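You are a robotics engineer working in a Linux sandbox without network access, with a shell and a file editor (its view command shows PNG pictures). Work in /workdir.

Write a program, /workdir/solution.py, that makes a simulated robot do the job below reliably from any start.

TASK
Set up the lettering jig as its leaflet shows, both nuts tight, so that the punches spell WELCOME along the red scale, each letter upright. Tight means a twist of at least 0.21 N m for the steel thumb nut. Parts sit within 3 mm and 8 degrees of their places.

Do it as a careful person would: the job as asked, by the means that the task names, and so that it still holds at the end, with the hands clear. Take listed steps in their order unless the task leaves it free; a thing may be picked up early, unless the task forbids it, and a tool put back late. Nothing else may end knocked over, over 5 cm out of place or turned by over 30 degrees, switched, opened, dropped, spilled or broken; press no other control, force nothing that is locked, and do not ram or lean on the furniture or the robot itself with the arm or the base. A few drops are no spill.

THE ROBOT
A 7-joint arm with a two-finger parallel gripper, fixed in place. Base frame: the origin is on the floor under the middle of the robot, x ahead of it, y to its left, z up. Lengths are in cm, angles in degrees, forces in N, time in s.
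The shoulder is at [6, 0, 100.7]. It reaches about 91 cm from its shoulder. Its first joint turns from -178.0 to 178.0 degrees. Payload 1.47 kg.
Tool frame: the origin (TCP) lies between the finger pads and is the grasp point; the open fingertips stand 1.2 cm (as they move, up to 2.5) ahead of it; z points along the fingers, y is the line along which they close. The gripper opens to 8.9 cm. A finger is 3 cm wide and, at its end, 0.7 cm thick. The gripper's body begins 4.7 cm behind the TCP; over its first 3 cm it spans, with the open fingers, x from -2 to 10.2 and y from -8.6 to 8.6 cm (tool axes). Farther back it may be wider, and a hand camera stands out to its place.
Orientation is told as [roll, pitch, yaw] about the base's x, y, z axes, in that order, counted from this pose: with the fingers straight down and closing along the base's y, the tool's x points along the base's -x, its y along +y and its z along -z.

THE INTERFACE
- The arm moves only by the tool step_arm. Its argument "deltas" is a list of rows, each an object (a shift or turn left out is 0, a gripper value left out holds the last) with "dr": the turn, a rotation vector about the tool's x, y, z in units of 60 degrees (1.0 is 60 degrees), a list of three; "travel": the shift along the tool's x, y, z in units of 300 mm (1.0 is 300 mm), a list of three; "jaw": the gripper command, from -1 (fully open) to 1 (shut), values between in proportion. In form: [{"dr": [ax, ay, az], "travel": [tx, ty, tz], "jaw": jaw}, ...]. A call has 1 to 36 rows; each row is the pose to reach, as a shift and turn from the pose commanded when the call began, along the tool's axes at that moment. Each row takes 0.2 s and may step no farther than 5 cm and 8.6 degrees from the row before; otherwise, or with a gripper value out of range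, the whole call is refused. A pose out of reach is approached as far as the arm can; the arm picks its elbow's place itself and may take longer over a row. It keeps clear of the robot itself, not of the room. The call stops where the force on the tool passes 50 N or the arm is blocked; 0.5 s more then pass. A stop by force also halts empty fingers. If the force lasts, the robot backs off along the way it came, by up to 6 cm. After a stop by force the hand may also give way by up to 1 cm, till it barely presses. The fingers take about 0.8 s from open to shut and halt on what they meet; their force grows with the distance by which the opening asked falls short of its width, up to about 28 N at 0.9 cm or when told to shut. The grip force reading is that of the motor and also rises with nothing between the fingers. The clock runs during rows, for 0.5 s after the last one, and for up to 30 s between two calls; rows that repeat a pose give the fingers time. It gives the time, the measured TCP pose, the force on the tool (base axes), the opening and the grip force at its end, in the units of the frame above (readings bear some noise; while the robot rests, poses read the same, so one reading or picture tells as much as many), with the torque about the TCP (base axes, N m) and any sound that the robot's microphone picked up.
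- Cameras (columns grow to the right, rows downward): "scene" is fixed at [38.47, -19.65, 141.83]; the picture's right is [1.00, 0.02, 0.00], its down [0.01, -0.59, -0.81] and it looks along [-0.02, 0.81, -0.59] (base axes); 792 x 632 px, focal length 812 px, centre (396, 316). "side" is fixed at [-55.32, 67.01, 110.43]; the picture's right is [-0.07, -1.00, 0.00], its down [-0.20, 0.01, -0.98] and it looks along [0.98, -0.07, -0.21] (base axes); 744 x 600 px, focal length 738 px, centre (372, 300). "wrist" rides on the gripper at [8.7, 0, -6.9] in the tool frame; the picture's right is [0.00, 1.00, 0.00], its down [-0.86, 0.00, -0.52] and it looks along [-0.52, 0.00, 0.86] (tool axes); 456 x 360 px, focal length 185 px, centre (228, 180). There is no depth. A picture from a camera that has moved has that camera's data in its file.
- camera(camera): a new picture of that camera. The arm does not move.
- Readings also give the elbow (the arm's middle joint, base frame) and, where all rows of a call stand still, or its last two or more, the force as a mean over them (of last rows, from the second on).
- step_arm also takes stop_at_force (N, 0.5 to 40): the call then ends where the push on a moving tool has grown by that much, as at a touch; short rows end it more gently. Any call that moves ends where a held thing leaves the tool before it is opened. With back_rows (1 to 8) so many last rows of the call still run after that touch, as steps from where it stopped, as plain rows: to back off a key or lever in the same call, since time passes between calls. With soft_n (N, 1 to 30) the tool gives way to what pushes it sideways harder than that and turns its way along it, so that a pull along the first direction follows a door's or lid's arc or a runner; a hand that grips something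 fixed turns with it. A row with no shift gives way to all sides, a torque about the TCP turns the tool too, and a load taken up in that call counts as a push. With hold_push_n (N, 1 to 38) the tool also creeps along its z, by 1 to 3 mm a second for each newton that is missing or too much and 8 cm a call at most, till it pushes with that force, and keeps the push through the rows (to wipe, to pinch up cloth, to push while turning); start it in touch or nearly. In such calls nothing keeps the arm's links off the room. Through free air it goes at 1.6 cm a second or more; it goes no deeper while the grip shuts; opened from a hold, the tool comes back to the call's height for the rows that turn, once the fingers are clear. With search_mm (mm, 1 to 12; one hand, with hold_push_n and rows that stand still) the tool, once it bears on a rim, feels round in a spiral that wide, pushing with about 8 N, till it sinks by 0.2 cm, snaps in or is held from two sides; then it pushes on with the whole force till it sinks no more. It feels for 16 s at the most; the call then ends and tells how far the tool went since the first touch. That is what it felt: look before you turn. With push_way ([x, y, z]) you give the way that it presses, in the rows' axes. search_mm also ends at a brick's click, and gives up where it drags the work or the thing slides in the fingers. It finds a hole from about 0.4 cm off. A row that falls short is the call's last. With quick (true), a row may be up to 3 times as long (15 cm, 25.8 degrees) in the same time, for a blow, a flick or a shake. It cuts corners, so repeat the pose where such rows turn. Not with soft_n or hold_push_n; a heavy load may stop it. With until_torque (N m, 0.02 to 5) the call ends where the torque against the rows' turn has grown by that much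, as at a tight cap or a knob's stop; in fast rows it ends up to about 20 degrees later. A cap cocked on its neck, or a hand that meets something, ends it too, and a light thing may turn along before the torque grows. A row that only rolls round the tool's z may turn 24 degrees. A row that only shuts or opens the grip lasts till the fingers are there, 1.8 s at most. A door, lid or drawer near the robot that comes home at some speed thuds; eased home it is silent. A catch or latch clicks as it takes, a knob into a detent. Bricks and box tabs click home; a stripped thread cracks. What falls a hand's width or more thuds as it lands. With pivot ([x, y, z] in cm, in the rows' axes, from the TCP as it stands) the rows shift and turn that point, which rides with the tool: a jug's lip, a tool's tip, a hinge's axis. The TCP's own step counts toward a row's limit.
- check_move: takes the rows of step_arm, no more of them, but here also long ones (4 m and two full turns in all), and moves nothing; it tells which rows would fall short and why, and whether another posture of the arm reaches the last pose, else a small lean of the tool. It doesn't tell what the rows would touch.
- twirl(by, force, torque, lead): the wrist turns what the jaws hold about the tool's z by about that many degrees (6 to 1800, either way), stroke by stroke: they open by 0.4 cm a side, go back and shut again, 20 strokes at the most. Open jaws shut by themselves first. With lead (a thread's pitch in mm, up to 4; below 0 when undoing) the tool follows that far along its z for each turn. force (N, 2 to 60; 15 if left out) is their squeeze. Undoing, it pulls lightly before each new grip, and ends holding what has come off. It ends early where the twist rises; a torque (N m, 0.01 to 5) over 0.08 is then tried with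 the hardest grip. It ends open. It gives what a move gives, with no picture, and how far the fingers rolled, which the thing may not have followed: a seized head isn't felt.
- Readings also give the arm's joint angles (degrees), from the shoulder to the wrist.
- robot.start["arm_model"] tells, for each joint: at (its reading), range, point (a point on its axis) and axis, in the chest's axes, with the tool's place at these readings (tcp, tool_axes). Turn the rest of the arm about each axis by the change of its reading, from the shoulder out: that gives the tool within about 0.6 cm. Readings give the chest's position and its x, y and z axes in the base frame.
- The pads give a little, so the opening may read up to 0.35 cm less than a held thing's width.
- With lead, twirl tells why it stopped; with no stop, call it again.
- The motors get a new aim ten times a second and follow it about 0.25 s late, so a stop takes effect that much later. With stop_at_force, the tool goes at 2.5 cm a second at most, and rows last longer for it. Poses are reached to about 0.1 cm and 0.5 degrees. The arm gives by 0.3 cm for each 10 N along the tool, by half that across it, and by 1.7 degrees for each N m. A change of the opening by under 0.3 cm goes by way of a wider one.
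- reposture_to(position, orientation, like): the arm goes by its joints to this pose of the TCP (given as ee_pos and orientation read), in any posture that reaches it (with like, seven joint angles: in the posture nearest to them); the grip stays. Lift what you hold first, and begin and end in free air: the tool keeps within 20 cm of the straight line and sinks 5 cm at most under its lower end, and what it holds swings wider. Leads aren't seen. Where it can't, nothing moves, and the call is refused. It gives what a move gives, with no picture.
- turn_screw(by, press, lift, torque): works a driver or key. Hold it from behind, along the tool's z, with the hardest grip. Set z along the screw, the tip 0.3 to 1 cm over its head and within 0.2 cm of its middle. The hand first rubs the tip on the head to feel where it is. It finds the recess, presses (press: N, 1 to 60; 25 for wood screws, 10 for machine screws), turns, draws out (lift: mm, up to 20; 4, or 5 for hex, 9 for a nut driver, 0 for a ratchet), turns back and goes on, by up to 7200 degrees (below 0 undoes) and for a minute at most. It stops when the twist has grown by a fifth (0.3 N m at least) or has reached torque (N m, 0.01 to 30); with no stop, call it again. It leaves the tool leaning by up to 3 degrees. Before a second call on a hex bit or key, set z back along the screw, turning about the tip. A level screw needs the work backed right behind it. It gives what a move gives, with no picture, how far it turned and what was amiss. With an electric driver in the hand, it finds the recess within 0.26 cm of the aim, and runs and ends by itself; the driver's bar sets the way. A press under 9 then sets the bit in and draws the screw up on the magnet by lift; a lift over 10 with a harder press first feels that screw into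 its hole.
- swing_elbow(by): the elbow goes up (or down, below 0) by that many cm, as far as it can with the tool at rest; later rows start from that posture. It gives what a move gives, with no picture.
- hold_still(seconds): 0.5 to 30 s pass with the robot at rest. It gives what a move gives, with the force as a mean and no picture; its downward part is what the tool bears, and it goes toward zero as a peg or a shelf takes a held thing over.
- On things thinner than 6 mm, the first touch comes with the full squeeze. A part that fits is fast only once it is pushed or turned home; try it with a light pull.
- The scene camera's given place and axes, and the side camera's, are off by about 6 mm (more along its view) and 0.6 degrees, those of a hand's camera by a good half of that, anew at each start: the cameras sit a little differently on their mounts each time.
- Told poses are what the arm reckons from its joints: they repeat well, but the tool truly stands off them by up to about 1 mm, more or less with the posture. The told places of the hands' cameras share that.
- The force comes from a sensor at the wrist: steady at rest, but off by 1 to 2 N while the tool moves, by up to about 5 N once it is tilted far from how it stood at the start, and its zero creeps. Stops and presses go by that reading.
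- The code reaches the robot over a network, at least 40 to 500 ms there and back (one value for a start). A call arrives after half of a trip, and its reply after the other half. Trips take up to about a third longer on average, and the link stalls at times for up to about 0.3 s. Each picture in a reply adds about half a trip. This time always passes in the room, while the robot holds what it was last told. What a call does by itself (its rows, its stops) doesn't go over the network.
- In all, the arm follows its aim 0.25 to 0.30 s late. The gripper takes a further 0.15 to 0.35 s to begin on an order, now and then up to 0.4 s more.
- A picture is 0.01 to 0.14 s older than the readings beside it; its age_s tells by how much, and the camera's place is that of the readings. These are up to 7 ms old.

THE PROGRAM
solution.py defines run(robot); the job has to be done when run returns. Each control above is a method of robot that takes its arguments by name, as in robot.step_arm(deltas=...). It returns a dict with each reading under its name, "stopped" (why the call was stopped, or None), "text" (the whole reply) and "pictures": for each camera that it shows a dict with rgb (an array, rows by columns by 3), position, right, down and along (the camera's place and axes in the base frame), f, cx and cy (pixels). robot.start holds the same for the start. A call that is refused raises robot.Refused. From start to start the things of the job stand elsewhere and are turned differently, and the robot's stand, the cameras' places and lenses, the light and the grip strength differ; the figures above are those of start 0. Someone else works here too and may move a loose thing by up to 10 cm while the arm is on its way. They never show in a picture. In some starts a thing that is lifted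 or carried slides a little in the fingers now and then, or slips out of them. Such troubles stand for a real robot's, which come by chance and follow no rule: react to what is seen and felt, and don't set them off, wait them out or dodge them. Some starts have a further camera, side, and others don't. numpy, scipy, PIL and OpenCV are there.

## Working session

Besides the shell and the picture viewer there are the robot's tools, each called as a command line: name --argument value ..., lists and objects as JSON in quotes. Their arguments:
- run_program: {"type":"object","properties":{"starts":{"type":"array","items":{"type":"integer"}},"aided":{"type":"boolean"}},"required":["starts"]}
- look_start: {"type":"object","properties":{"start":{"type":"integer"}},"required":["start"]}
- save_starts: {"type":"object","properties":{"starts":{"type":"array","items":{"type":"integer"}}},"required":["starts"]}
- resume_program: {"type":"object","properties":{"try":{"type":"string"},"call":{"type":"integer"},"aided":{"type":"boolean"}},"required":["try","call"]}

Start 0 reads:
t: 0.0
ee_pos: [16.22, 49.51, 104.47]
orientation: [0.0, 0.0, -0.1]
ft_force: [0.0, 0.0, 0.0]
torque: [0.0, 0.0, 0.0]
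finger_gap: 8.88
finger_force: 0.1
joint angles: [77.7, 5.1, 0.7, 98.1, -0.1, 76.8, -101.5]
elbow: [7.58, 7.69, 129.4]
chest position: [-0.01, -0.03, 100.69]
chest axes: [[1.0, 0.0004, 0.0], [-0.0004, 1.0, 0.0], [0.0, 0.0, 1.0]]
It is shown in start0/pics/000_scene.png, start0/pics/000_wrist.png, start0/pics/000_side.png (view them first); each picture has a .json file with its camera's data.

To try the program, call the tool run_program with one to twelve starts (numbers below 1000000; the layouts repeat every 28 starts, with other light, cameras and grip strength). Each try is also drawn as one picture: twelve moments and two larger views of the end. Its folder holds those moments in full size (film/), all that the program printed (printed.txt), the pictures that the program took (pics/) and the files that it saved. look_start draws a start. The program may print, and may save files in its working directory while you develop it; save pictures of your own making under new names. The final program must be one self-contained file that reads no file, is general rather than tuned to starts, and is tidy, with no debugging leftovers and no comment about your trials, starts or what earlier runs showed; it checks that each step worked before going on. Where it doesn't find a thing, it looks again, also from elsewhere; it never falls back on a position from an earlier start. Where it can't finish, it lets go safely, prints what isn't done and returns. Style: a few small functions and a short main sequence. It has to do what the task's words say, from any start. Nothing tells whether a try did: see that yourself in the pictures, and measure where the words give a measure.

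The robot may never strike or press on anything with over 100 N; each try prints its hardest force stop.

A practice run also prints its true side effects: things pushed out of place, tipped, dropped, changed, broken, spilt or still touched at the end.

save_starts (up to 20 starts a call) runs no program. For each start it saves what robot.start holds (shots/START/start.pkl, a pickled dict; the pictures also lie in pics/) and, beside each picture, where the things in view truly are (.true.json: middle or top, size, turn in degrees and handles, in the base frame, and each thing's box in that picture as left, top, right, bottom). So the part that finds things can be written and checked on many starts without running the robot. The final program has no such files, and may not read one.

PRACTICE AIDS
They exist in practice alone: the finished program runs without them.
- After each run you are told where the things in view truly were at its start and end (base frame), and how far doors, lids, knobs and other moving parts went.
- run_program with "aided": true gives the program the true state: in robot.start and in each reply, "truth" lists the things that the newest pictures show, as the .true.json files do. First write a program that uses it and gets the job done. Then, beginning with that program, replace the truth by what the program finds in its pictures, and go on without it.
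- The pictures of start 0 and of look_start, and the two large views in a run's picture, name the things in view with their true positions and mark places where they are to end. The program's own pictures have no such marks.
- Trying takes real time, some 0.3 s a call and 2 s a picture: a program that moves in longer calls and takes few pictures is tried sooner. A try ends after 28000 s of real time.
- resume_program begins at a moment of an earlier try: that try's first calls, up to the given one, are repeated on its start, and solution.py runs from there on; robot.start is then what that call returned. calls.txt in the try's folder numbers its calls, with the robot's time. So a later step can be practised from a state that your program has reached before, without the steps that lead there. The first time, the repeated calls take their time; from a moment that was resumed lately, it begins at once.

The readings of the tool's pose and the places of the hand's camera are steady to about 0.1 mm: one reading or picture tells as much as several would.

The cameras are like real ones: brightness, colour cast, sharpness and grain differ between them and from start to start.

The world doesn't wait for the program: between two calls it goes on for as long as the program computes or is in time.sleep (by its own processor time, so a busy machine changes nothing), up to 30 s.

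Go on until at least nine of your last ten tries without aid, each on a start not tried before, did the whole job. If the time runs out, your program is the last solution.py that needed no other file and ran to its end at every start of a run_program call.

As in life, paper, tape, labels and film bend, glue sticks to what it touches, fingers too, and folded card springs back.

```bash
cd /workdir; ls -laR . | head -50; cat start0/pics/*.json; nproc; python3 -c "import cv2, scipy, numpy; print(cv2.__version__, scipy.__version__, numpy.__version__)"
```

```text
.:
total 16
drwxr-xr-x  4 agent agent 4096 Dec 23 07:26 .
drwxr-xr-x 22 root  root  4096 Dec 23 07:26 ..
drwxr-xr-x  2 agent agent 4096 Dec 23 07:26 pics
drwxr-xr-x  3 agent agent 4096 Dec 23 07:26 start0

./pics:
total 8
drwxr-xr-x 2 agent agent 4096 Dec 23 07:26 .
drwxr-xr-x 4 agent agent 4096 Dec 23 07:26 ..

./start0:
total 12
drwxr-xr-x 3 agent agent 4096 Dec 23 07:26 .
drwxr-xr-x 4 agent agent 4096 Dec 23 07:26 ..
drwxr-xr-x 2 agent agent 4096 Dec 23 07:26 pics

./start0/pics:
total 1856
drwxr-xr-x 2 agent agent   4096 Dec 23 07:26 .
drwxr-xr-x 3 agent agent   4096 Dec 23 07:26 ..
-rw-r--r-- 1 agent agent    195 Jan  1  1970 000_scene.json
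-rw-r--r-- 1 agent agent 870052 Jan  1  1970 000_scene.png
-rw-r--r-- 1 agent agent    198 Jan  1  1970 000_side.json
-rw-r--r-- 1 agent agent 759456 Jan  1  1970 000_side.png
-rw-r--r-- 1 agent agent    192 Jan  1  1970 000_wrist.json
-rw-r--r-- 1 agent agent 245580 Jan  1  1970 000_wrist.png
{"position": [38.47, -19.65, 141.83], "right": [0.9997, 0.023, 0.0], "down": [0.0135, -0.5871, -0.8094], "along": [-0.0186, 0.8092, -0.5873], "f": 811.9, "cx": 396.0, "cy": 316.0, "age_s": 0.038}{"position": [-55.32, 67.01, 110.43], "right": [-0.0677, -0.9977, 0.0], "down": [-0.2046, 0.0139, -0.9787], "along": [0.9765, -0.0662, -0.2051], "f": 738.3, "cx": 372.0, "cy": 300.0, "age_s": 0.023}{"position": [7.55, 49.61, 111.44], "right": [0.0005, 1.0, 0.0005], "down": [0.8559, -0.0006, 0.5171], "along": [0.5171, 0.0002, -0.8559], "f": 184.7, "cx": 228.0, "cy": 180.0, "age_s": 0.036}2
4.12.0 1.16.1 2.3.5
```

View /workdir/start0/pics/000_scene.png

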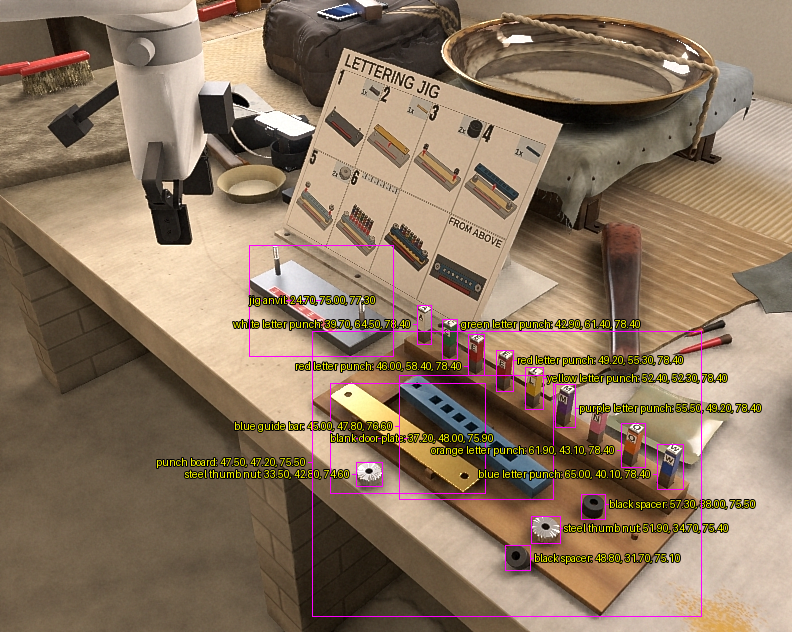

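View /workdir/start0/pics/000_wrist.png

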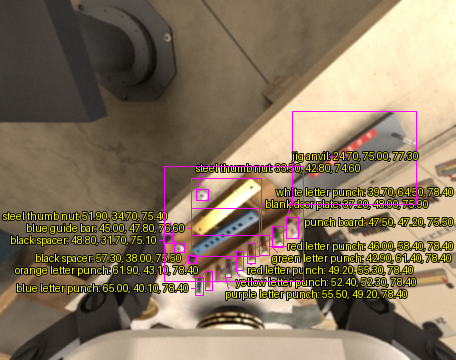

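View /workdir/start0/pics/000_side.png

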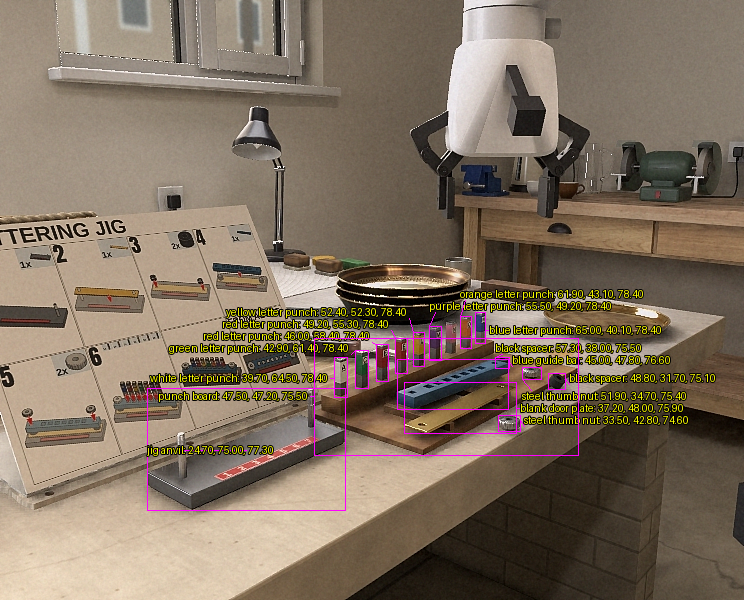

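save_starts --starts '[0,1,2,3,4,5,6,7,8,9,10,11,12,13,14,15,16,17,18,19]'

```text
shots/0: start.pkl, pics/000_scene.true.json, pics/000_wrist.true.json, pics/000_side.true.json
shots/1: start.pkl, pics/000_scene.true.json, pics/000_wrist.true.json, pics/000_side.true.json
shots/2: start.pkl, pics/000_scene.true.json, pics/000_wrist.true.json, pics/000_side.true.json
shots/3: start.pkl, pics/000_scene.true.json, pics/000_wrist.true.json, pics/000_side.true.json
shots/4: start.pkl, pics/000_scene.true.json, pics/000_wrist.true.json, pics/000_side.true.json
shots/5: start.pkl, pics/000_scene.true.json, pics/000_wrist.true.json, pics/000_side.true.json
shots/6: start.pkl, pics/000_scene.true.json, pics/000_wrist.true.json, pics/000_side.true.json
shots/7: start.pkl, pics/000_scene.true.json, pics/000_wrist.true.json, pics/000_side.true.json
shots/8: start.pkl, pics/000_scene.true.json, pics/000_wrist.true.json, pics/000_side.true.json
shots/9: start.pkl, pics/000_scene.true.json, pics/000_wrist.true.json, pics/000_side.true.json
shots/10: start.pkl, pics/000_scene.true.json, pics/000_wrist.true.json, pics/000_side.true.json
shots/11: start.pkl, pics/000_scene.true.json, pics/000_wrist.true.json, pics/000_side.true.json
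shots/12: start.pkl, pics/000_scene.true.json, pics/000_wrist.true.json, pics/000_side.true.json
shots/13: start.pkl, pics/000_scene.true.json, pics/000_wrist.true.json, pics/000_side.true.json
shots/14: start.pkl, pics/000_scene.true.json, pics/000_wrist.true.json, pics/000_side.true.json
shots/15: start.pkl, pics/000_scene.true.json, pics/000_wrist.true.json, pics/000_side.true.json
shots/16: start.pkl, pics/000_scene.true.json, pics/000_wrist.true.json, pics/000_side.true.json
shots/17: start.pkl, pics/000_scene.true.json, pics/000_wrist.true.json, pics/000_side.true.json
shots/18: start.pkl, pics/000_scene.true.json, pics/000_wrist.true.json, pics/000_side.true.json
shots/19: start.pkl, pics/000_scene.true.json, pics/000_wrist.true.json, pics/000_side.true.json
```

```bash
cd /workdir; ls shots/0 shots/0/pics; cat shots/0/pics/000_scene.true.json; python3 -c "
import pickle
s=pickle.load(open('shots/0/start.pkl','rb'))
for k,v in s.items():
    if k=='pictures':
        for c,p in v.items(): print(c,{a:(b.shape if a=='rgb' else b) for a,b in p.items()})
    else: print(k,v)
"
```

```text
shots/0:
pics
start.pkl

shots/0/pics:
000_scene.json
000_scene.png
000_scene.true.json
000_side.json
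000_side.png
000_side.true.json
000_wrist.json
000_wrist.png
000_wrist.true.json
{"time_s": 0.0, "things": [{"name": "blank door plate", "centre": [37.2, 48.0, 75.9], "size": [21.6, 3.6, 0.3], "yaw": -44.0, "tilt": 0, "foot_top_z": [75.8, 76.1], "box": [330, 383, 485, 493]}, {"name": "blue guide bar", "centre": [45.0, 47.8, 76.6], "size": [21.6, 3.2, 1.6], "yaw": -49.0, "tilt": 0, "foot_top_z": [75.8, 77.4], "box": [399, 375, 553, 499]}, {"name": "black spacer", "centre": [48.8, 31.7, 75.1], "size": [2.2, 2.2, 1.4], "yaw": -61.0, "tilt": 32, "foot_top_z": [73.8, 76.5], "box": [505, 545, 530, 570]}, {"name": "black spacer", "centre": [57.3, 38.0, 75.5], "size": [2.2, 2.2, 1.4], "yaw": 139.0, "tilt": 0, "foot_top_z": [74.8, 76.2], "box": [581, 494, 605, 519]}, {"name": "green letter punch", "centre": [42.9, 61.4, 78.4], "size": [1.2, 1.2, 7.2], "yaw": -44.0, "tilt": 0, "foot_top_z": [74.8, 82.0], "box": [442, 319, 457, 359]}, {"name": "red letter punch", "centre": [46.0, 58.4, 78.4], "size": [1.2, 1.2, 7.2], "yaw": -44.0, "tilt": 0, "foot_top_z": [74.8, 82.0], "box": [468, 334, 484, 375]}, {"name": "red letter punch", "centre": [49.2, 55.3, 78.4], "size": [1.2, 1.2, 7.2], "yaw": -44.0, "tilt": 0, "foot_top_z": [74.8, 82.0], "box": [496, 350, 513, 391]}, {"name": "yellow letter punch", "centre": [52.4, 52.3, 78.4], "size": [1.2, 1.2, 7.2], "yaw": -44.0, "tilt": 0, "foot_top_z": [74.8, 82.0], "box": [525, 367, 543, 409]}, {"name": "purple letter punch", "centre": [55.5, 49.2, 78.4], "size": [1.2, 1.2, 7.2], "yaw": -44.0, "tilt": 0, "foot_top_z": [74.8, 82.0], "box": [555, 384, 575, 427]}, {"name": "orange letter punch", "centre": [61.9, 43.1, 78.4], "size": [1.2, 1.2, 7.2], "yaw": -44.0, "tilt": 0, "foot_top_z": [74.8, 82.0], "box": [621, 423, 645, 467]}, {"name": "blue letter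 punch", "centre": [65.0, 40.1, 78.4], "size": [1.2, 1.2, 7.2], "yaw": -44.0, "tilt": 0, "foot_top_z": [74.8, 82.0], "box": [657, 444, 683, 489]}, {"name": "steel thumb nut", "centre": [51.9, 34.7, 75.4], "size": [2.9, 2.9, 1.3], "yaw": -44.0, "tilt": 0, "foot_top_z": [74.8, 76.1], "box": [531, 516, 560, 543]}, {"name": "steel thumb nut", "centre": [33.5, 42.8, 74.6], "size": [2.9, 2.9, 1.3], "yaw": 46.0, "tilt": 0, "foot_top_z": [74.0, 75.3], "box": [356, 462, 382, 486]}, {"name": "white letter punch", "centre": [39.7, 64.5, 78.4], "size": [1.2, 1.2, 7.2], "yaw": -44.0, "tilt": 0, "foot_top_z": [74.8, 82.0], "box": [417, 305, 431, 344]}, {"name": "jig anvil", "centre": [24.7, 75.0, 77.3], "size": [22.6, 8.0, 6.7], "yaw": -45.0, "tilt": 0, "foot_top_z": [74.0, 80.7], "box": [249, 245, 393, 356]}, {"name": "punch board", "centre": [47.5, 47.2, 75.5], "size": [42.0, 19.0, 3.0], "yaw": -44.0, "tilt": 0, "foot_top_z": [74.0, 77.0], "box": [312, 331, 701, 616]}]}stopped None
text t: 0.0
ee_pos: [16.22, 49.51, 104.47]
orientation: [0.0, 0.0, -0.1]
ft_force: [0.0, 0.0, 0.0]
torque: [0.0, 0.0, 0.0]
finger_gap: 8.88
finger_force: 0.1
joint angles: [77.7, 5.1, 0.7, 98.1, -0.1, 76.8, -101.5]
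elbow: [7.58, 7.69, 129.4]
chest position: [-0.01, -0.03, 100.69]
chest axes: [[1.0, 0.0004, 0.0], [-0.0004, 1.0, 0.0], [0.0, 0.0, 1.0]]
t 0.0
ee_pos [16.22, 49.51, 104.47]
orientation [0.0, 0.0, -0.1]
ft_force [0.0, 0.0, 0.0]
torque [0.0, 0.0, 0.0]
finger_gap 8.88
finger_force 0.1
joint angles [77.7, 5.1, 0.7, 98.1, -0.1, 76.8, -101.5]
elbow [7.58, 7.69, 129.4]
chest position [-0.01, -0.03, 100.69]
chest axes [[1.0, 0.0004, 0.0], [-0.0004, 1.0, 0.0], [0.0, 0.0, 1.0]]
scene {'position': array([ 38.47, -19.65, 141.83]), 'right': array([0.9997, 0.023 , 0.    ]), 'down': array([ 0.0135, -0.5871, -0.8094]), 'along': array([-0.0186,  0.8092, -0.5873]), 'f': 811.9, 'cx': 396.0, 'cy': 316.0, 'age_s': 0.038, 'rgb': (632, 792, 3)}
wrist {'position': array([  7.55,  49.61, 111.44]), 'right': array([5.e-04, 1.e+00, 5.e-04]), 'down': array([ 8.559e-01, -6.000e-04,  5.171e-01]), 'along': array([ 5.171e-01,  2.000e-04, -8.559e-01]), 'f': 184.7, 'cx': 228.0, 'cy': 180.0, 'age_s': 0.036, 'rgb': (360, 456, 3)}
side {'position': array([-55.32,  67.01, 110.43]), 'right': array([-0.0677, -0.9977,  0.    ]), 'down': array([-0.2046,  0.0139, -0.9787]), 'along': array([ 0.9765, -0.0662, -0.2051]), 'f': 738.3, 'cx': 372.0, 'cy': 300.0, 'age_s': 0.023, 'rgb': (600, 744, 3)}
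arm_model {'at': [77.65, 5.11, 0.71, 98.07, -0.11, 76.83, -101.54], 'range': [[-175.0, 175.0], [-116.0, 118.0], [-175.0, 175.0], [-3.0, 181.0], [-175.0, 175.0], [-95.0, 178.0], [-175.0, 175.0]], 'point': [[6.0, 0.0, 0.0], [6.0, 0.0, 0.0], [6.56, 2.55, 29.18], [7.61, 7.67, 28.72], [14.7, 42.06, 28.46], [14.7, 42.06, 28.46], [16.24, 49.5, 18.76]], 'axis': [[0.0, 0.0, 1.0], [-0.9769, 0.2138, 0.0], [0.019, 0.0869, 0.996], [-0.9794, 0.2018, 0.0011], [0.1962, 0.9537, -0.2279], [-0.9795, 0.2014, -0.0008], [0.0008, -0.0003, -1.0]], 'slides': [False, False, False, False, False, False, False], 'tcp': [16.25, 49.5, 3.78], 'tool_axes': [[-1.0, 0.0013, -0.0008], [0.0013, 1.0, -0.0003], [0.0008, -0.0003, -1.0]]}
```

save_starts --starts '[20,21,22,23,24,25,26,27,28,29,30,31,32,33,34,35,36,37,38,39]'

```text
shots/20: start.pkl, pics/000_scene.true.json, pics/000_wrist.true.json, pics/000_side.true.json
shots/21: start.pkl, pics/000_scene.true.json, pics/000_wrist.true.json, pics/000_side.true.json
shots/22: start.pkl, pics/000_scene.true.json, pics/000_wrist.true.json, pics/000_side.true.json
shots/23: start.pkl, pics/000_scene.true.json, pics/000_wrist.true.json, pics/000_side.true.json
shots/24: start.pkl, pics/000_scene.true.json, pics/000_wrist.true.json, pics/000_side.true.json
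shots/25: start.pkl, pics/000_scene.true.json, pics/000_wrist.true.json, pics/000_side.true.json
shots/26: start.pkl, pics/000_scene.true.json, pics/000_wrist.true.json, pics/000_side.true.json
shots/27: start.pkl, pics/000_scene.true.json, pics/000_wrist.true.json, pics/000_side.true.json
shots/28: start.pkl, pics/000_scene.true.json, pics/000_wrist.true.json, pics/000_side.true.json
shots/29: start.pkl, pics/000_scene.true.json, pics/000_wrist.true.json, pics/000_side.true.json
shots/30: start.pkl, pics/000_scene.true.json, pics/000_wrist.true.json, pics/000_side.true.json
shots/31: start.pkl, pics/000_scene.true.json, pics/000_wrist.true.json, pics/000_side.true.json
shots/32: start.pkl, pics/000_scene.true.json, pics/000_wrist.true.json, pics/000_side.true.json
shots/33: start.pkl, pics/000_scene.true.json, pics/000_wrist.true.json, pics/000_side.true.json
shots/34: start.pkl, pics/000_scene.true.json, pics/000_wrist.true.json, pics/000_side.true.json
shots/35: start.pkl, pics/000_scene.true.json, pics/000_wrist.true.json, pics/000_side.true.json
shots/36: start.pkl, pics/000_scene.true.json, pics/000_wrist.true.json, pics/000_side.true.json
shots/37: start.pkl, pics/000_scene.true.json, pics/000_wrist.true.json, pics/000_side.true.json
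shots/38: start.pkl, pics/000_scene.true.json, pics/000_wrist.true.json, pics/000_side.true.json
shots/39: start.pkl, pics/000_scene.true.json, pics/000_wrist.true.json, pics/000_side.true.json
```

```bash
cd /workdir; python3 -c "
import cv2, numpy as np
for g in range(0,28,6):
    ims=[cv2.imread(f'shots/{i}/pics/000_scene.png') for i in range(g,g+6)]
    ims=[cv2.resize(i,(660,527),interpolation=cv2.INTER_AREA) for i in ims]
    cv2.imwrite(f'pics/m{g}.png',np.vstack([np.hstack(ims[:3]),np.hstack(ims[3:])]))
"
python3 -c "
import pickle,json
for i in range(40):
    s=pickle.load(open(f'/workdir/shots/{i}/start.pkl','rb'))
    t=json.load(open(f'/workdir/shots/{i}/pics/000_scene.true.json'))['things']
    d={x['name']:x for x in t}
    print(i,s['ee_pos'],s['orientation'],s['chest position'][2],s['scene']['position'],s['scene']['f'],s['wrist']['f'],s['wrist']['rgb'].shape,'side' in s,len(t))
    print('    ',[(n[:9],d[n]['centre'],d[n]['yaw']) for n in ['jig anvil','punch board','blank door plate','blue guide bar'] if n in d])
"
```

```text
Traceback (most recent call last):
  File "<string>", line 7, in <module>
    print(i,s['ee_pos'],s['orientation'],s['chest position'][2],s['scene']['position'],s['scene']['f'],s['wrist']['f'],s['wrist']['rgb'].shape,'side' in s,len(t))
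                                                                ~^^^^^^^^^
KeyError: 'scene'
```

```bash
cd /workdir; python3 -c "
import pickle,json
for i in range(40):
    s=pickle.load(open(f'/workdir/shots/{i}/start.pkl','rb'))
    p=s['pictures']
    t=json.load(open(f'/workdir/shots/{i}/pics/000_scene.true.json'))['things']
    d={x['name']:x for x in t}
    print(i,s['ee_pos'],s['orientation'],s['chest position'][2],p['scene']['position'],p['scene']['f'],p['wrist']['f'],p['wrist']['rgb'].shape,'side' in p,len(t))
    print('    ',[(n[:9],d[n]['centre'],d[n]['yaw']) for n in ['jig anvil','punch board','blank door plate','blue guide bar'] if n in d])
"
```

```text
0 [16.22, 49.51, 104.47] [0.0, 0.0, -0.1] 100.69 [ 38.47 -19.65 141.83] 811.9 184.7 (360, 456, 3) True 16
     [('jig anvil', [24.7, 75.0, 77.3], -45.0), ('punch boa', [47.5, 47.2, 75.5], -44.0), ('blank doo', [37.2, 48.0, 75.9], -44.0), ('blue guid', [45.0, 47.8, 76.6], -49.0)]
1 [42.05, 32.91, 104.51] [0.0, 0.0, -0.1] 100.69 [-52.74  45.79 179.86] 868.2 184.7 (360, 456, 3) True 16
     [('punch boa', [53.6, 26.0, 75.5], -45.0), ('blank doo', [43.2, 27.0, 75.9], -45.0), ('blue guid', [47.9, 31.6, 76.6], -45.0)]
2 [18.43, 35.84, 100.85] [0.0, 0.0, 0.1] 100.71 [ 41.1  -25.23 140.83] 812.9 184.7 (360, 456, 3) True 16
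     [('punch boa', [41.1, 40.7, 75.5], -45.0), ('blank doo', [30.8, 41.7, 75.9], -45.0), ('blue guid', [39.0, 42.6, 76.6], 117.0)]
3 [45.86, -6.36, 98.15] [0.0, 0.0, 0.1] 100.71 [ 61.93 -25.57 153.18] 732.1 184.7 (360, 456, 3) True 13
     [('blank doo', [44.6, 34.9, 75.9], -45.0), ('blue guid', [39.4, 34.2, 75.3], -45.0)]
4 [27.77, 40.15, 99.22] [0.0, 0.0, 0.0] 100.7 [ 46.46 -24.97 150.25] 773.3 184.7 (360, 456, 3) True 16
     [('jig anvil', [28.3, 64.4, 77.3], -45.0), ('punch boa', [50.2, 36.1, 75.5], -45.0), ('blank doo', [39.9, 37.1, 75.9], -45.0), ('blue guid', [44.5, 41.7, 76.6], -45.0)]
5 [6.36, 44.4, 101.6] [0.0, 0.0, 0.0] 100.7 [ 44.6  -23.17 156.15] 795.5 184.7 (360, 456, 3) True 16
     [('jig anvil', [21.2, 57.3, 77.3], -45.0), ('blank doo', [32.8, 30.0, 75.9], -45.0), ('blue guid', [30.7, 24.7, 74.8], -43.0)]
6 [44.25, 22.8, 102.15] [0.0, 0.0, 0.1] 100.69 [-23.58  57.82 160.2 ] 751.9 184.7 (360, 456, 3) True 16
     [('punch boa', [48.0, 42.3, 75.5], -45.0), ('blank doo', [37.6, 43.3, 75.9], -45.0), ('blue guid', [42.3, 48.0, 76.6], -45.0)]
7 [24.56, 39.86, 108.34] [-0.1, 0.0, 0.1] 100.7 [ 56.15 -21.61 146.62] 792.3 184.7 (360, 456, 3) True 15
     [('jig anvil', [31.8, 67.9, 77.3], -45.0), ('blank doo', [43.6, 41.3, 75.9], -45.0), ('blue guid', [37.3, 41.5, 75.2], 135.0)]
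8 [21.24, 44.18, 98.69] [0.0, 0.0, 0.1] 100.68 [ 47.39 -18.28 164.94] 733.6 184.7 (360, 456, 3) True 16
     [('jig anvil', [28.3, 57.3, 77.3], -45.0), ('blank doo', [39.9, 30.0, 75.9], -45.0), ('blue guid', [44.5, 34.7, 76.6], -45.0)]
9 [37.74, -28.99, 101.32] [0.0, 0.0, 0.0] 100.72 [ 15.67  45.77 155.07] 728.8 184.7 (360, 456, 3) True 15
     [('punch boa', [67.7, -14.9, 75.5], -93.0), ('blank doo', [61.4, -6.6, 75.9], -93.0), ('blue guid', [68.0, -6.9, 76.6], -93.0)]
10 [38.24, 26.03, 108.04] [0.0, 0.0, 0.1] 100.71 [-44.43  77.8  181.02] 868.2 184.7 (360, 456, 3) True 16
     [('punch boa', [50.2, 36.1, 75.5], -45.0), ('blank doo', [39.9, 37.1, 75.9], -45.0), ('blue guid', [47.8, 36.4, 76.6], -44.0)]
11 [21.78, 45.09, 107.31] [0.0, 0.0, 0.1] 100.7 [ 38.69  -8.59 163.47] 748.6 184.7 (360, 456, 3) True 16
     [('jig anvil', [21.2, 64.4, 77.3], -45.0), ('punch boa', [43.1, 36.1, 75.5], -45.0), ('blank doo', [32.8, 37.1, 75.9], -45.0), ('blue guid', [37.5, 41.7, 76.6], -45.0)]
12 [25.85, 39.97, 99.88] [0.0, 0.0, 0.1] 100.7 [-44.45  61.79 143.04] 710.3 184.7 (360, 456, 3) True 16
     [('punch boa', [41.7, 36.5, 75.5], -44.0), ('blank doo', [31.4, 37.3, 75.9], -44.0), ('blue guid', [35.9, 42.1, 76.6], -44.0)]
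13 [45.68, 7.48, 105.34] [0.0, 0.0, 0.0] 100.71 [-42.48  53.49 193.08] 868.2 184.7 (360, 456, 3) True 14
     [('blank doo', [37.2, 39.8, 75.9], -39.0), ('blue guid', [44.2, 38.6, 76.6], 141.0)]
14 [42.87, 31.78, 100.0] [0.0, 0.1, 0.1] 100.69 [-27.03  65.78 153.1 ] 787.5 184.7 (360, 456, 3) True 16
     [('punch boa', [46.7, 25.5, 75.5], -45.0), ('blank doo', [36.3, 26.5, 75.9], -45.0), ('blue guid', [38.9, 32.4, 76.6], 126.0)]
15 [21.8, 39.14, 104.5] [0.0, 0.0, 0.0] 100.7 [ 44.02 -14.57 161.32] 702.4 184.7 (360, 456, 3) True 16
     [('jig anvil', [24.7, 60.8, 77.3], -45.0), ('punch boa', [46.7, 32.5, 75.5], -45.0), ('blank doo', [36.3, 33.5, 75.9], -45.0), ('blue guid', [46.9, 37.1, 76.1], -45.0)]
16 [45.79, 6.67, 100.89] [0.0, 0.0, 0.0] 100.71 [-15.38  44.01 163.4 ] 709.7 184.7 (360, 456, 3) True 15
     [('punch boa', [53.7, 32.5, 75.5], -45.0), ('blank doo', [43.4, 33.5, 75.9], -45.0), ('blue guid', [48.1, 38.2, 76.6], -45.0)]
17 [46.34, -1.46, 102.17] [0.3, 0.0, 0.0] 100.71 [-24.33  54.97 157.  ] 868.2 184.7 (360, 456, 3) True 15
     [('punch boa', [50.2, 29.0, 75.5], -45.0), ('blank doo', [39.9, 30.0, 75.9], -45.0), ('blue guid', [44.5, 34.7, 76.6], -45.0)]
18 [44.85, 29.06, 101.72] [0.0, -0.1, 0.2] 100.71 [-13.89  72.42 158.83] 772.9 184.7 (360, 456, 3) True 16
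     [('punch boa', [53.8, 41.0, 75.5], -46.0), ('blank doo', [43.5, 42.1, 75.9], -46.0), ('blue guid', [48.2, 46.7, 76.6], -46.0)]
19 [42.2, 0.55, 104.59] [0.0, 0.1, 0.0] 100.7 [-34.78  62.68 152.72] 662.9 184.7 (360, 456, 3) True 13
     [('blank doo', [39.9, 44.1, 75.9], -45.0), ('blue guid', [49.0, 42.1, 76.5], 138.0)]
20 [37.13, 13.28, 101.04] [0.0, -0.2, 0.1] 100.72 [-45.77  74.55 136.66] 748.2 184.7 (360, 456, 3) True 15
     [('punch boa', [43.6, 38.2, 75.5], -42.0), ('blank doo', [33.3, 38.7, 75.9], -42.0), ('blue guid', [37.7, 43.6, 76.6], -42.0)]
21 [31.71, 30.37, 103.5] [0.0, 0.0, 0.1] 100.71 [-31.03  59.14 158.7 ] 799.3 184.7 (360, 456, 3) True 16
     [('punch boa', [40.1, 34.2, 75.5], -42.0), ('blank doo', [29.7, 34.6, 75.9], -42.0), ('blue guid', [34.1, 39.5, 76.6], -42.0)]
22 [6.12, 41.92, 98.3] [0.0, 0.0, 0.1] 100.69 [ 34.95 -28.55 142.39] 831.4 184.7 (360, 456, 3) True 15
     [('jig anvil', [24.7, 67.9, 77.3], -45.0), ('blank doo', [36.3, 40.6, 75.9], -45.0), ('blue guid', [43.7, 47.0, 76.2], -45.0)]
23 [20.87, 45.96, 100.08] [0.0, 0.0, 0.0] 100.7 [ 39.42 -18.99 162.63] 818.1 184.7 (360, 456, 3) True 16
     [('jig anvil', [28.3, 57.3, 77.3], -45.0), ('blank doo', [39.0, 29.0, 75.9], -44.0), ('blue guid', [43.6, 33.7, 76.6], -44.0)]
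24 [9.97, 39.1, 98.35] [0.0, 0.1, 0.0] 100.72 [ 49.13 -22.97 147.77] 792.9 184.7 (360, 456, 3) True 16
     [('jig anvil', [24.7, 67.9, 77.3], -45.0), ('punch boa', [46.7, 40.4, 75.5], -45.0), ('blank doo', [36.4, 41.4, 75.9], -45.0), ('blue guid', [39.4, 43.5, 76.6], 134.0)]
25 [18.43, 32.99, 102.39] [0.0, 0.0, 0.2] 100.71 [ 52.88 -57.78 170.36] 868.2 184.7 (360, 456, 3) True 16
     [('jig anvil', [24.7, 67.9, 77.3], -45.0), ('punch boa', [47.8, 40.2, 75.5], -46.0), ('blank doo', [37.5, 41.3, 75.9], -46.0), ('blue guid', [59.5, 31.0, 76.1], -50.0)]
26 [23.4, 32.84, 102.61] [0.0, 0.0, 0.0] 100.7 [ 44.03 -22.42 157.43] 697.2 184.7 (360, 456, 3) True 16
     [('jig anvil', [21.2, 57.3, 77.3], -45.0), ('punch boa', [44.5, 30.0, 75.5], -45.0), ('blank doo', [34.1, 31.0, 75.9], -45.0), ('blue guid', [38.8, 35.6, 76.6], -45.0)]
27 [37.36, 11.83, 106.77] [0.0, -0.1, 0.0] 100.7 [ 63.84 -29.83 137.32] 767.4 184.7 (360, 456, 3) True 15
     [('punch boa', [46.7, 32.5, 75.5], -45.0), ('blank doo', [36.3, 33.5, 75.9], -45.0), ('blue guid', [41.0, 38.2, 76.6], -45.0)]
28 [44.89, 11.28, 103.11] [0.0, 0.0, 0.0] 100.7 [-48.88  69.2  186.35] 868.2 184.7 (360, 456, 3) True 14
     [('blank doo', [37.2, 48.0, 75.9], -44.0), ('blue guid', [45.0, 47.8, 76.6], -49.0)]
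29 [40.15, 34.14, 98.71] [-0.1, 0.1, -0.1] 100.69 [  57.27 -109.66  178.95] 868.2 184.7 (360, 456, 3) True 16
     [('jig anvil', [31.8, 53.7, 77.3], -45.0), ('punch boa', [53.6, 26.0, 75.5], -45.0), ('blank doo', [43.2, 27.0, 75.9], -45.0), ('blue guid', [47.9, 31.6, 76.6], -45.0)]
30 [43.1, 21.54, 102.83] [0.0, 0.0, 0.0] 100.7 [-49.28  47.99 142.54] 690.7 184.7 (360, 456, 3) True 16
     [('punch boa', [41.1, 40.7, 75.5], -45.0), ('blank doo', [30.8, 41.7, 75.9], -45.0), ('blue guid', [39.0, 42.6, 76.6], 117.0)]
31 [38.29, 13.84, 108.93] [0.0, 0.0, 0.1] 100.69 [-31.29  59.93 143.58] 796.4 184.7 (360, 456, 3) True 14
     [('punch boa', [54.9, 34.0, 75.5], -45.0), ('blank doo', [44.6, 34.9, 75.9], -45.0), ('blue guid', [39.4, 34.2, 75.3], -45.0)]
32 [10.37, 44.51, 105.94] [0.0, 0.0, 0.0] 100.7 [ 37.65 -20.29 156.46] 765.1 184.7 (360, 456, 3) True 15
     [('jig anvil', [28.3, 64.4, 77.3], -45.0), ('blank doo', [39.9, 37.1, 75.9], -45.0), ('blue guid', [44.5, 41.7, 76.6], -45.0)]
33 [40.1, 14.06, 99.4] [0.0, 0.0, 0.0] 100.7 [-43.64  51.62 144.01] 776.9 184.7 (360, 456, 3) True 16
     [('punch boa', [43.1, 29.0, 75.5], -45.0), ('blank doo', [32.8, 30.0, 75.9], -45.0), ('blue guid', [30.7, 24.8, 74.8], -43.0)]
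34 [42.11, 32.81, 102.44] [0.0, 0.0, 0.0] 100.71 [-17.68  66.13 162.56] 797.2 184.7 (360, 456, 3) True 16
     [('punch boa', [48.0, 42.3, 75.5], -45.0), ('blank doo', [37.7, 43.3, 75.9], -45.0), ('blue guid', [42.3, 48.0, 76.6], -45.0)]
35 [38.2, 37.33, 106.07] [0.0, 0.0, 0.0] 100.71 [ 62.32 -28.46 133.72] 868.2 184.7 (360, 456, 3) True 16
     [('punch boa', [53.9, 40.2, 75.5], -45.0), ('blank doo', [43.6, 41.2, 75.9], -45.0), ('blue guid', [37.3, 41.5, 75.2], 135.0)]
36 [39.57, 23.99, 105.65] [0.0, 0.0, 0.0] 100.7 [-29.77  74.11 142.87] 795.8 184.7 (360, 456, 3) True 16
     [('punch boa', [50.2, 29.0, 75.5], -45.0), ('blank doo', [39.9, 30.0, 75.9], -45.0), ('blue guid', [44.5, 34.6, 76.6], -45.0)]
37 [39.12, -2.41, 106.64] [0.1, 0.0, -0.1] 100.69 [ 45.52  61.31 155.16] 762.0 184.7 (360, 456, 3) True 13
     [('blank doo', [61.4, -6.6, 75.9], -93.0), ('blue guid', [68.0, -6.9, 76.6], -93.0)]
38 [16.59, 34.76, 99.76] [0.0, 0.1, -0.1] 100.7 [ 40.31 -19.08 155.72] 843.5 184.7 (360, 456, 3) True 16
     [('jig anvil', [28.3, 64.4, 77.3], -45.0), ('punch boa', [50.2, 36.1, 75.5], -45.0), ('blank doo', [39.9, 37.1, 75.9], -45.0), ('blue guid', [47.8, 36.4, 76.6], -44.0)]
39 [41.54, 30.54, 104.13] [0.0, 0.0, 0.1] 100.7 [-37.18  85.27 135.73] 823.3 184.7 (360, 456, 3) True 16
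     [('punch boa', [43.1, 36.1, 75.5], -45.0), ('blank doo', [32.8, 37.1, 75.9], -45.0), ('blue guid', [37.5, 41.7, 76.6], -45.0)]
```

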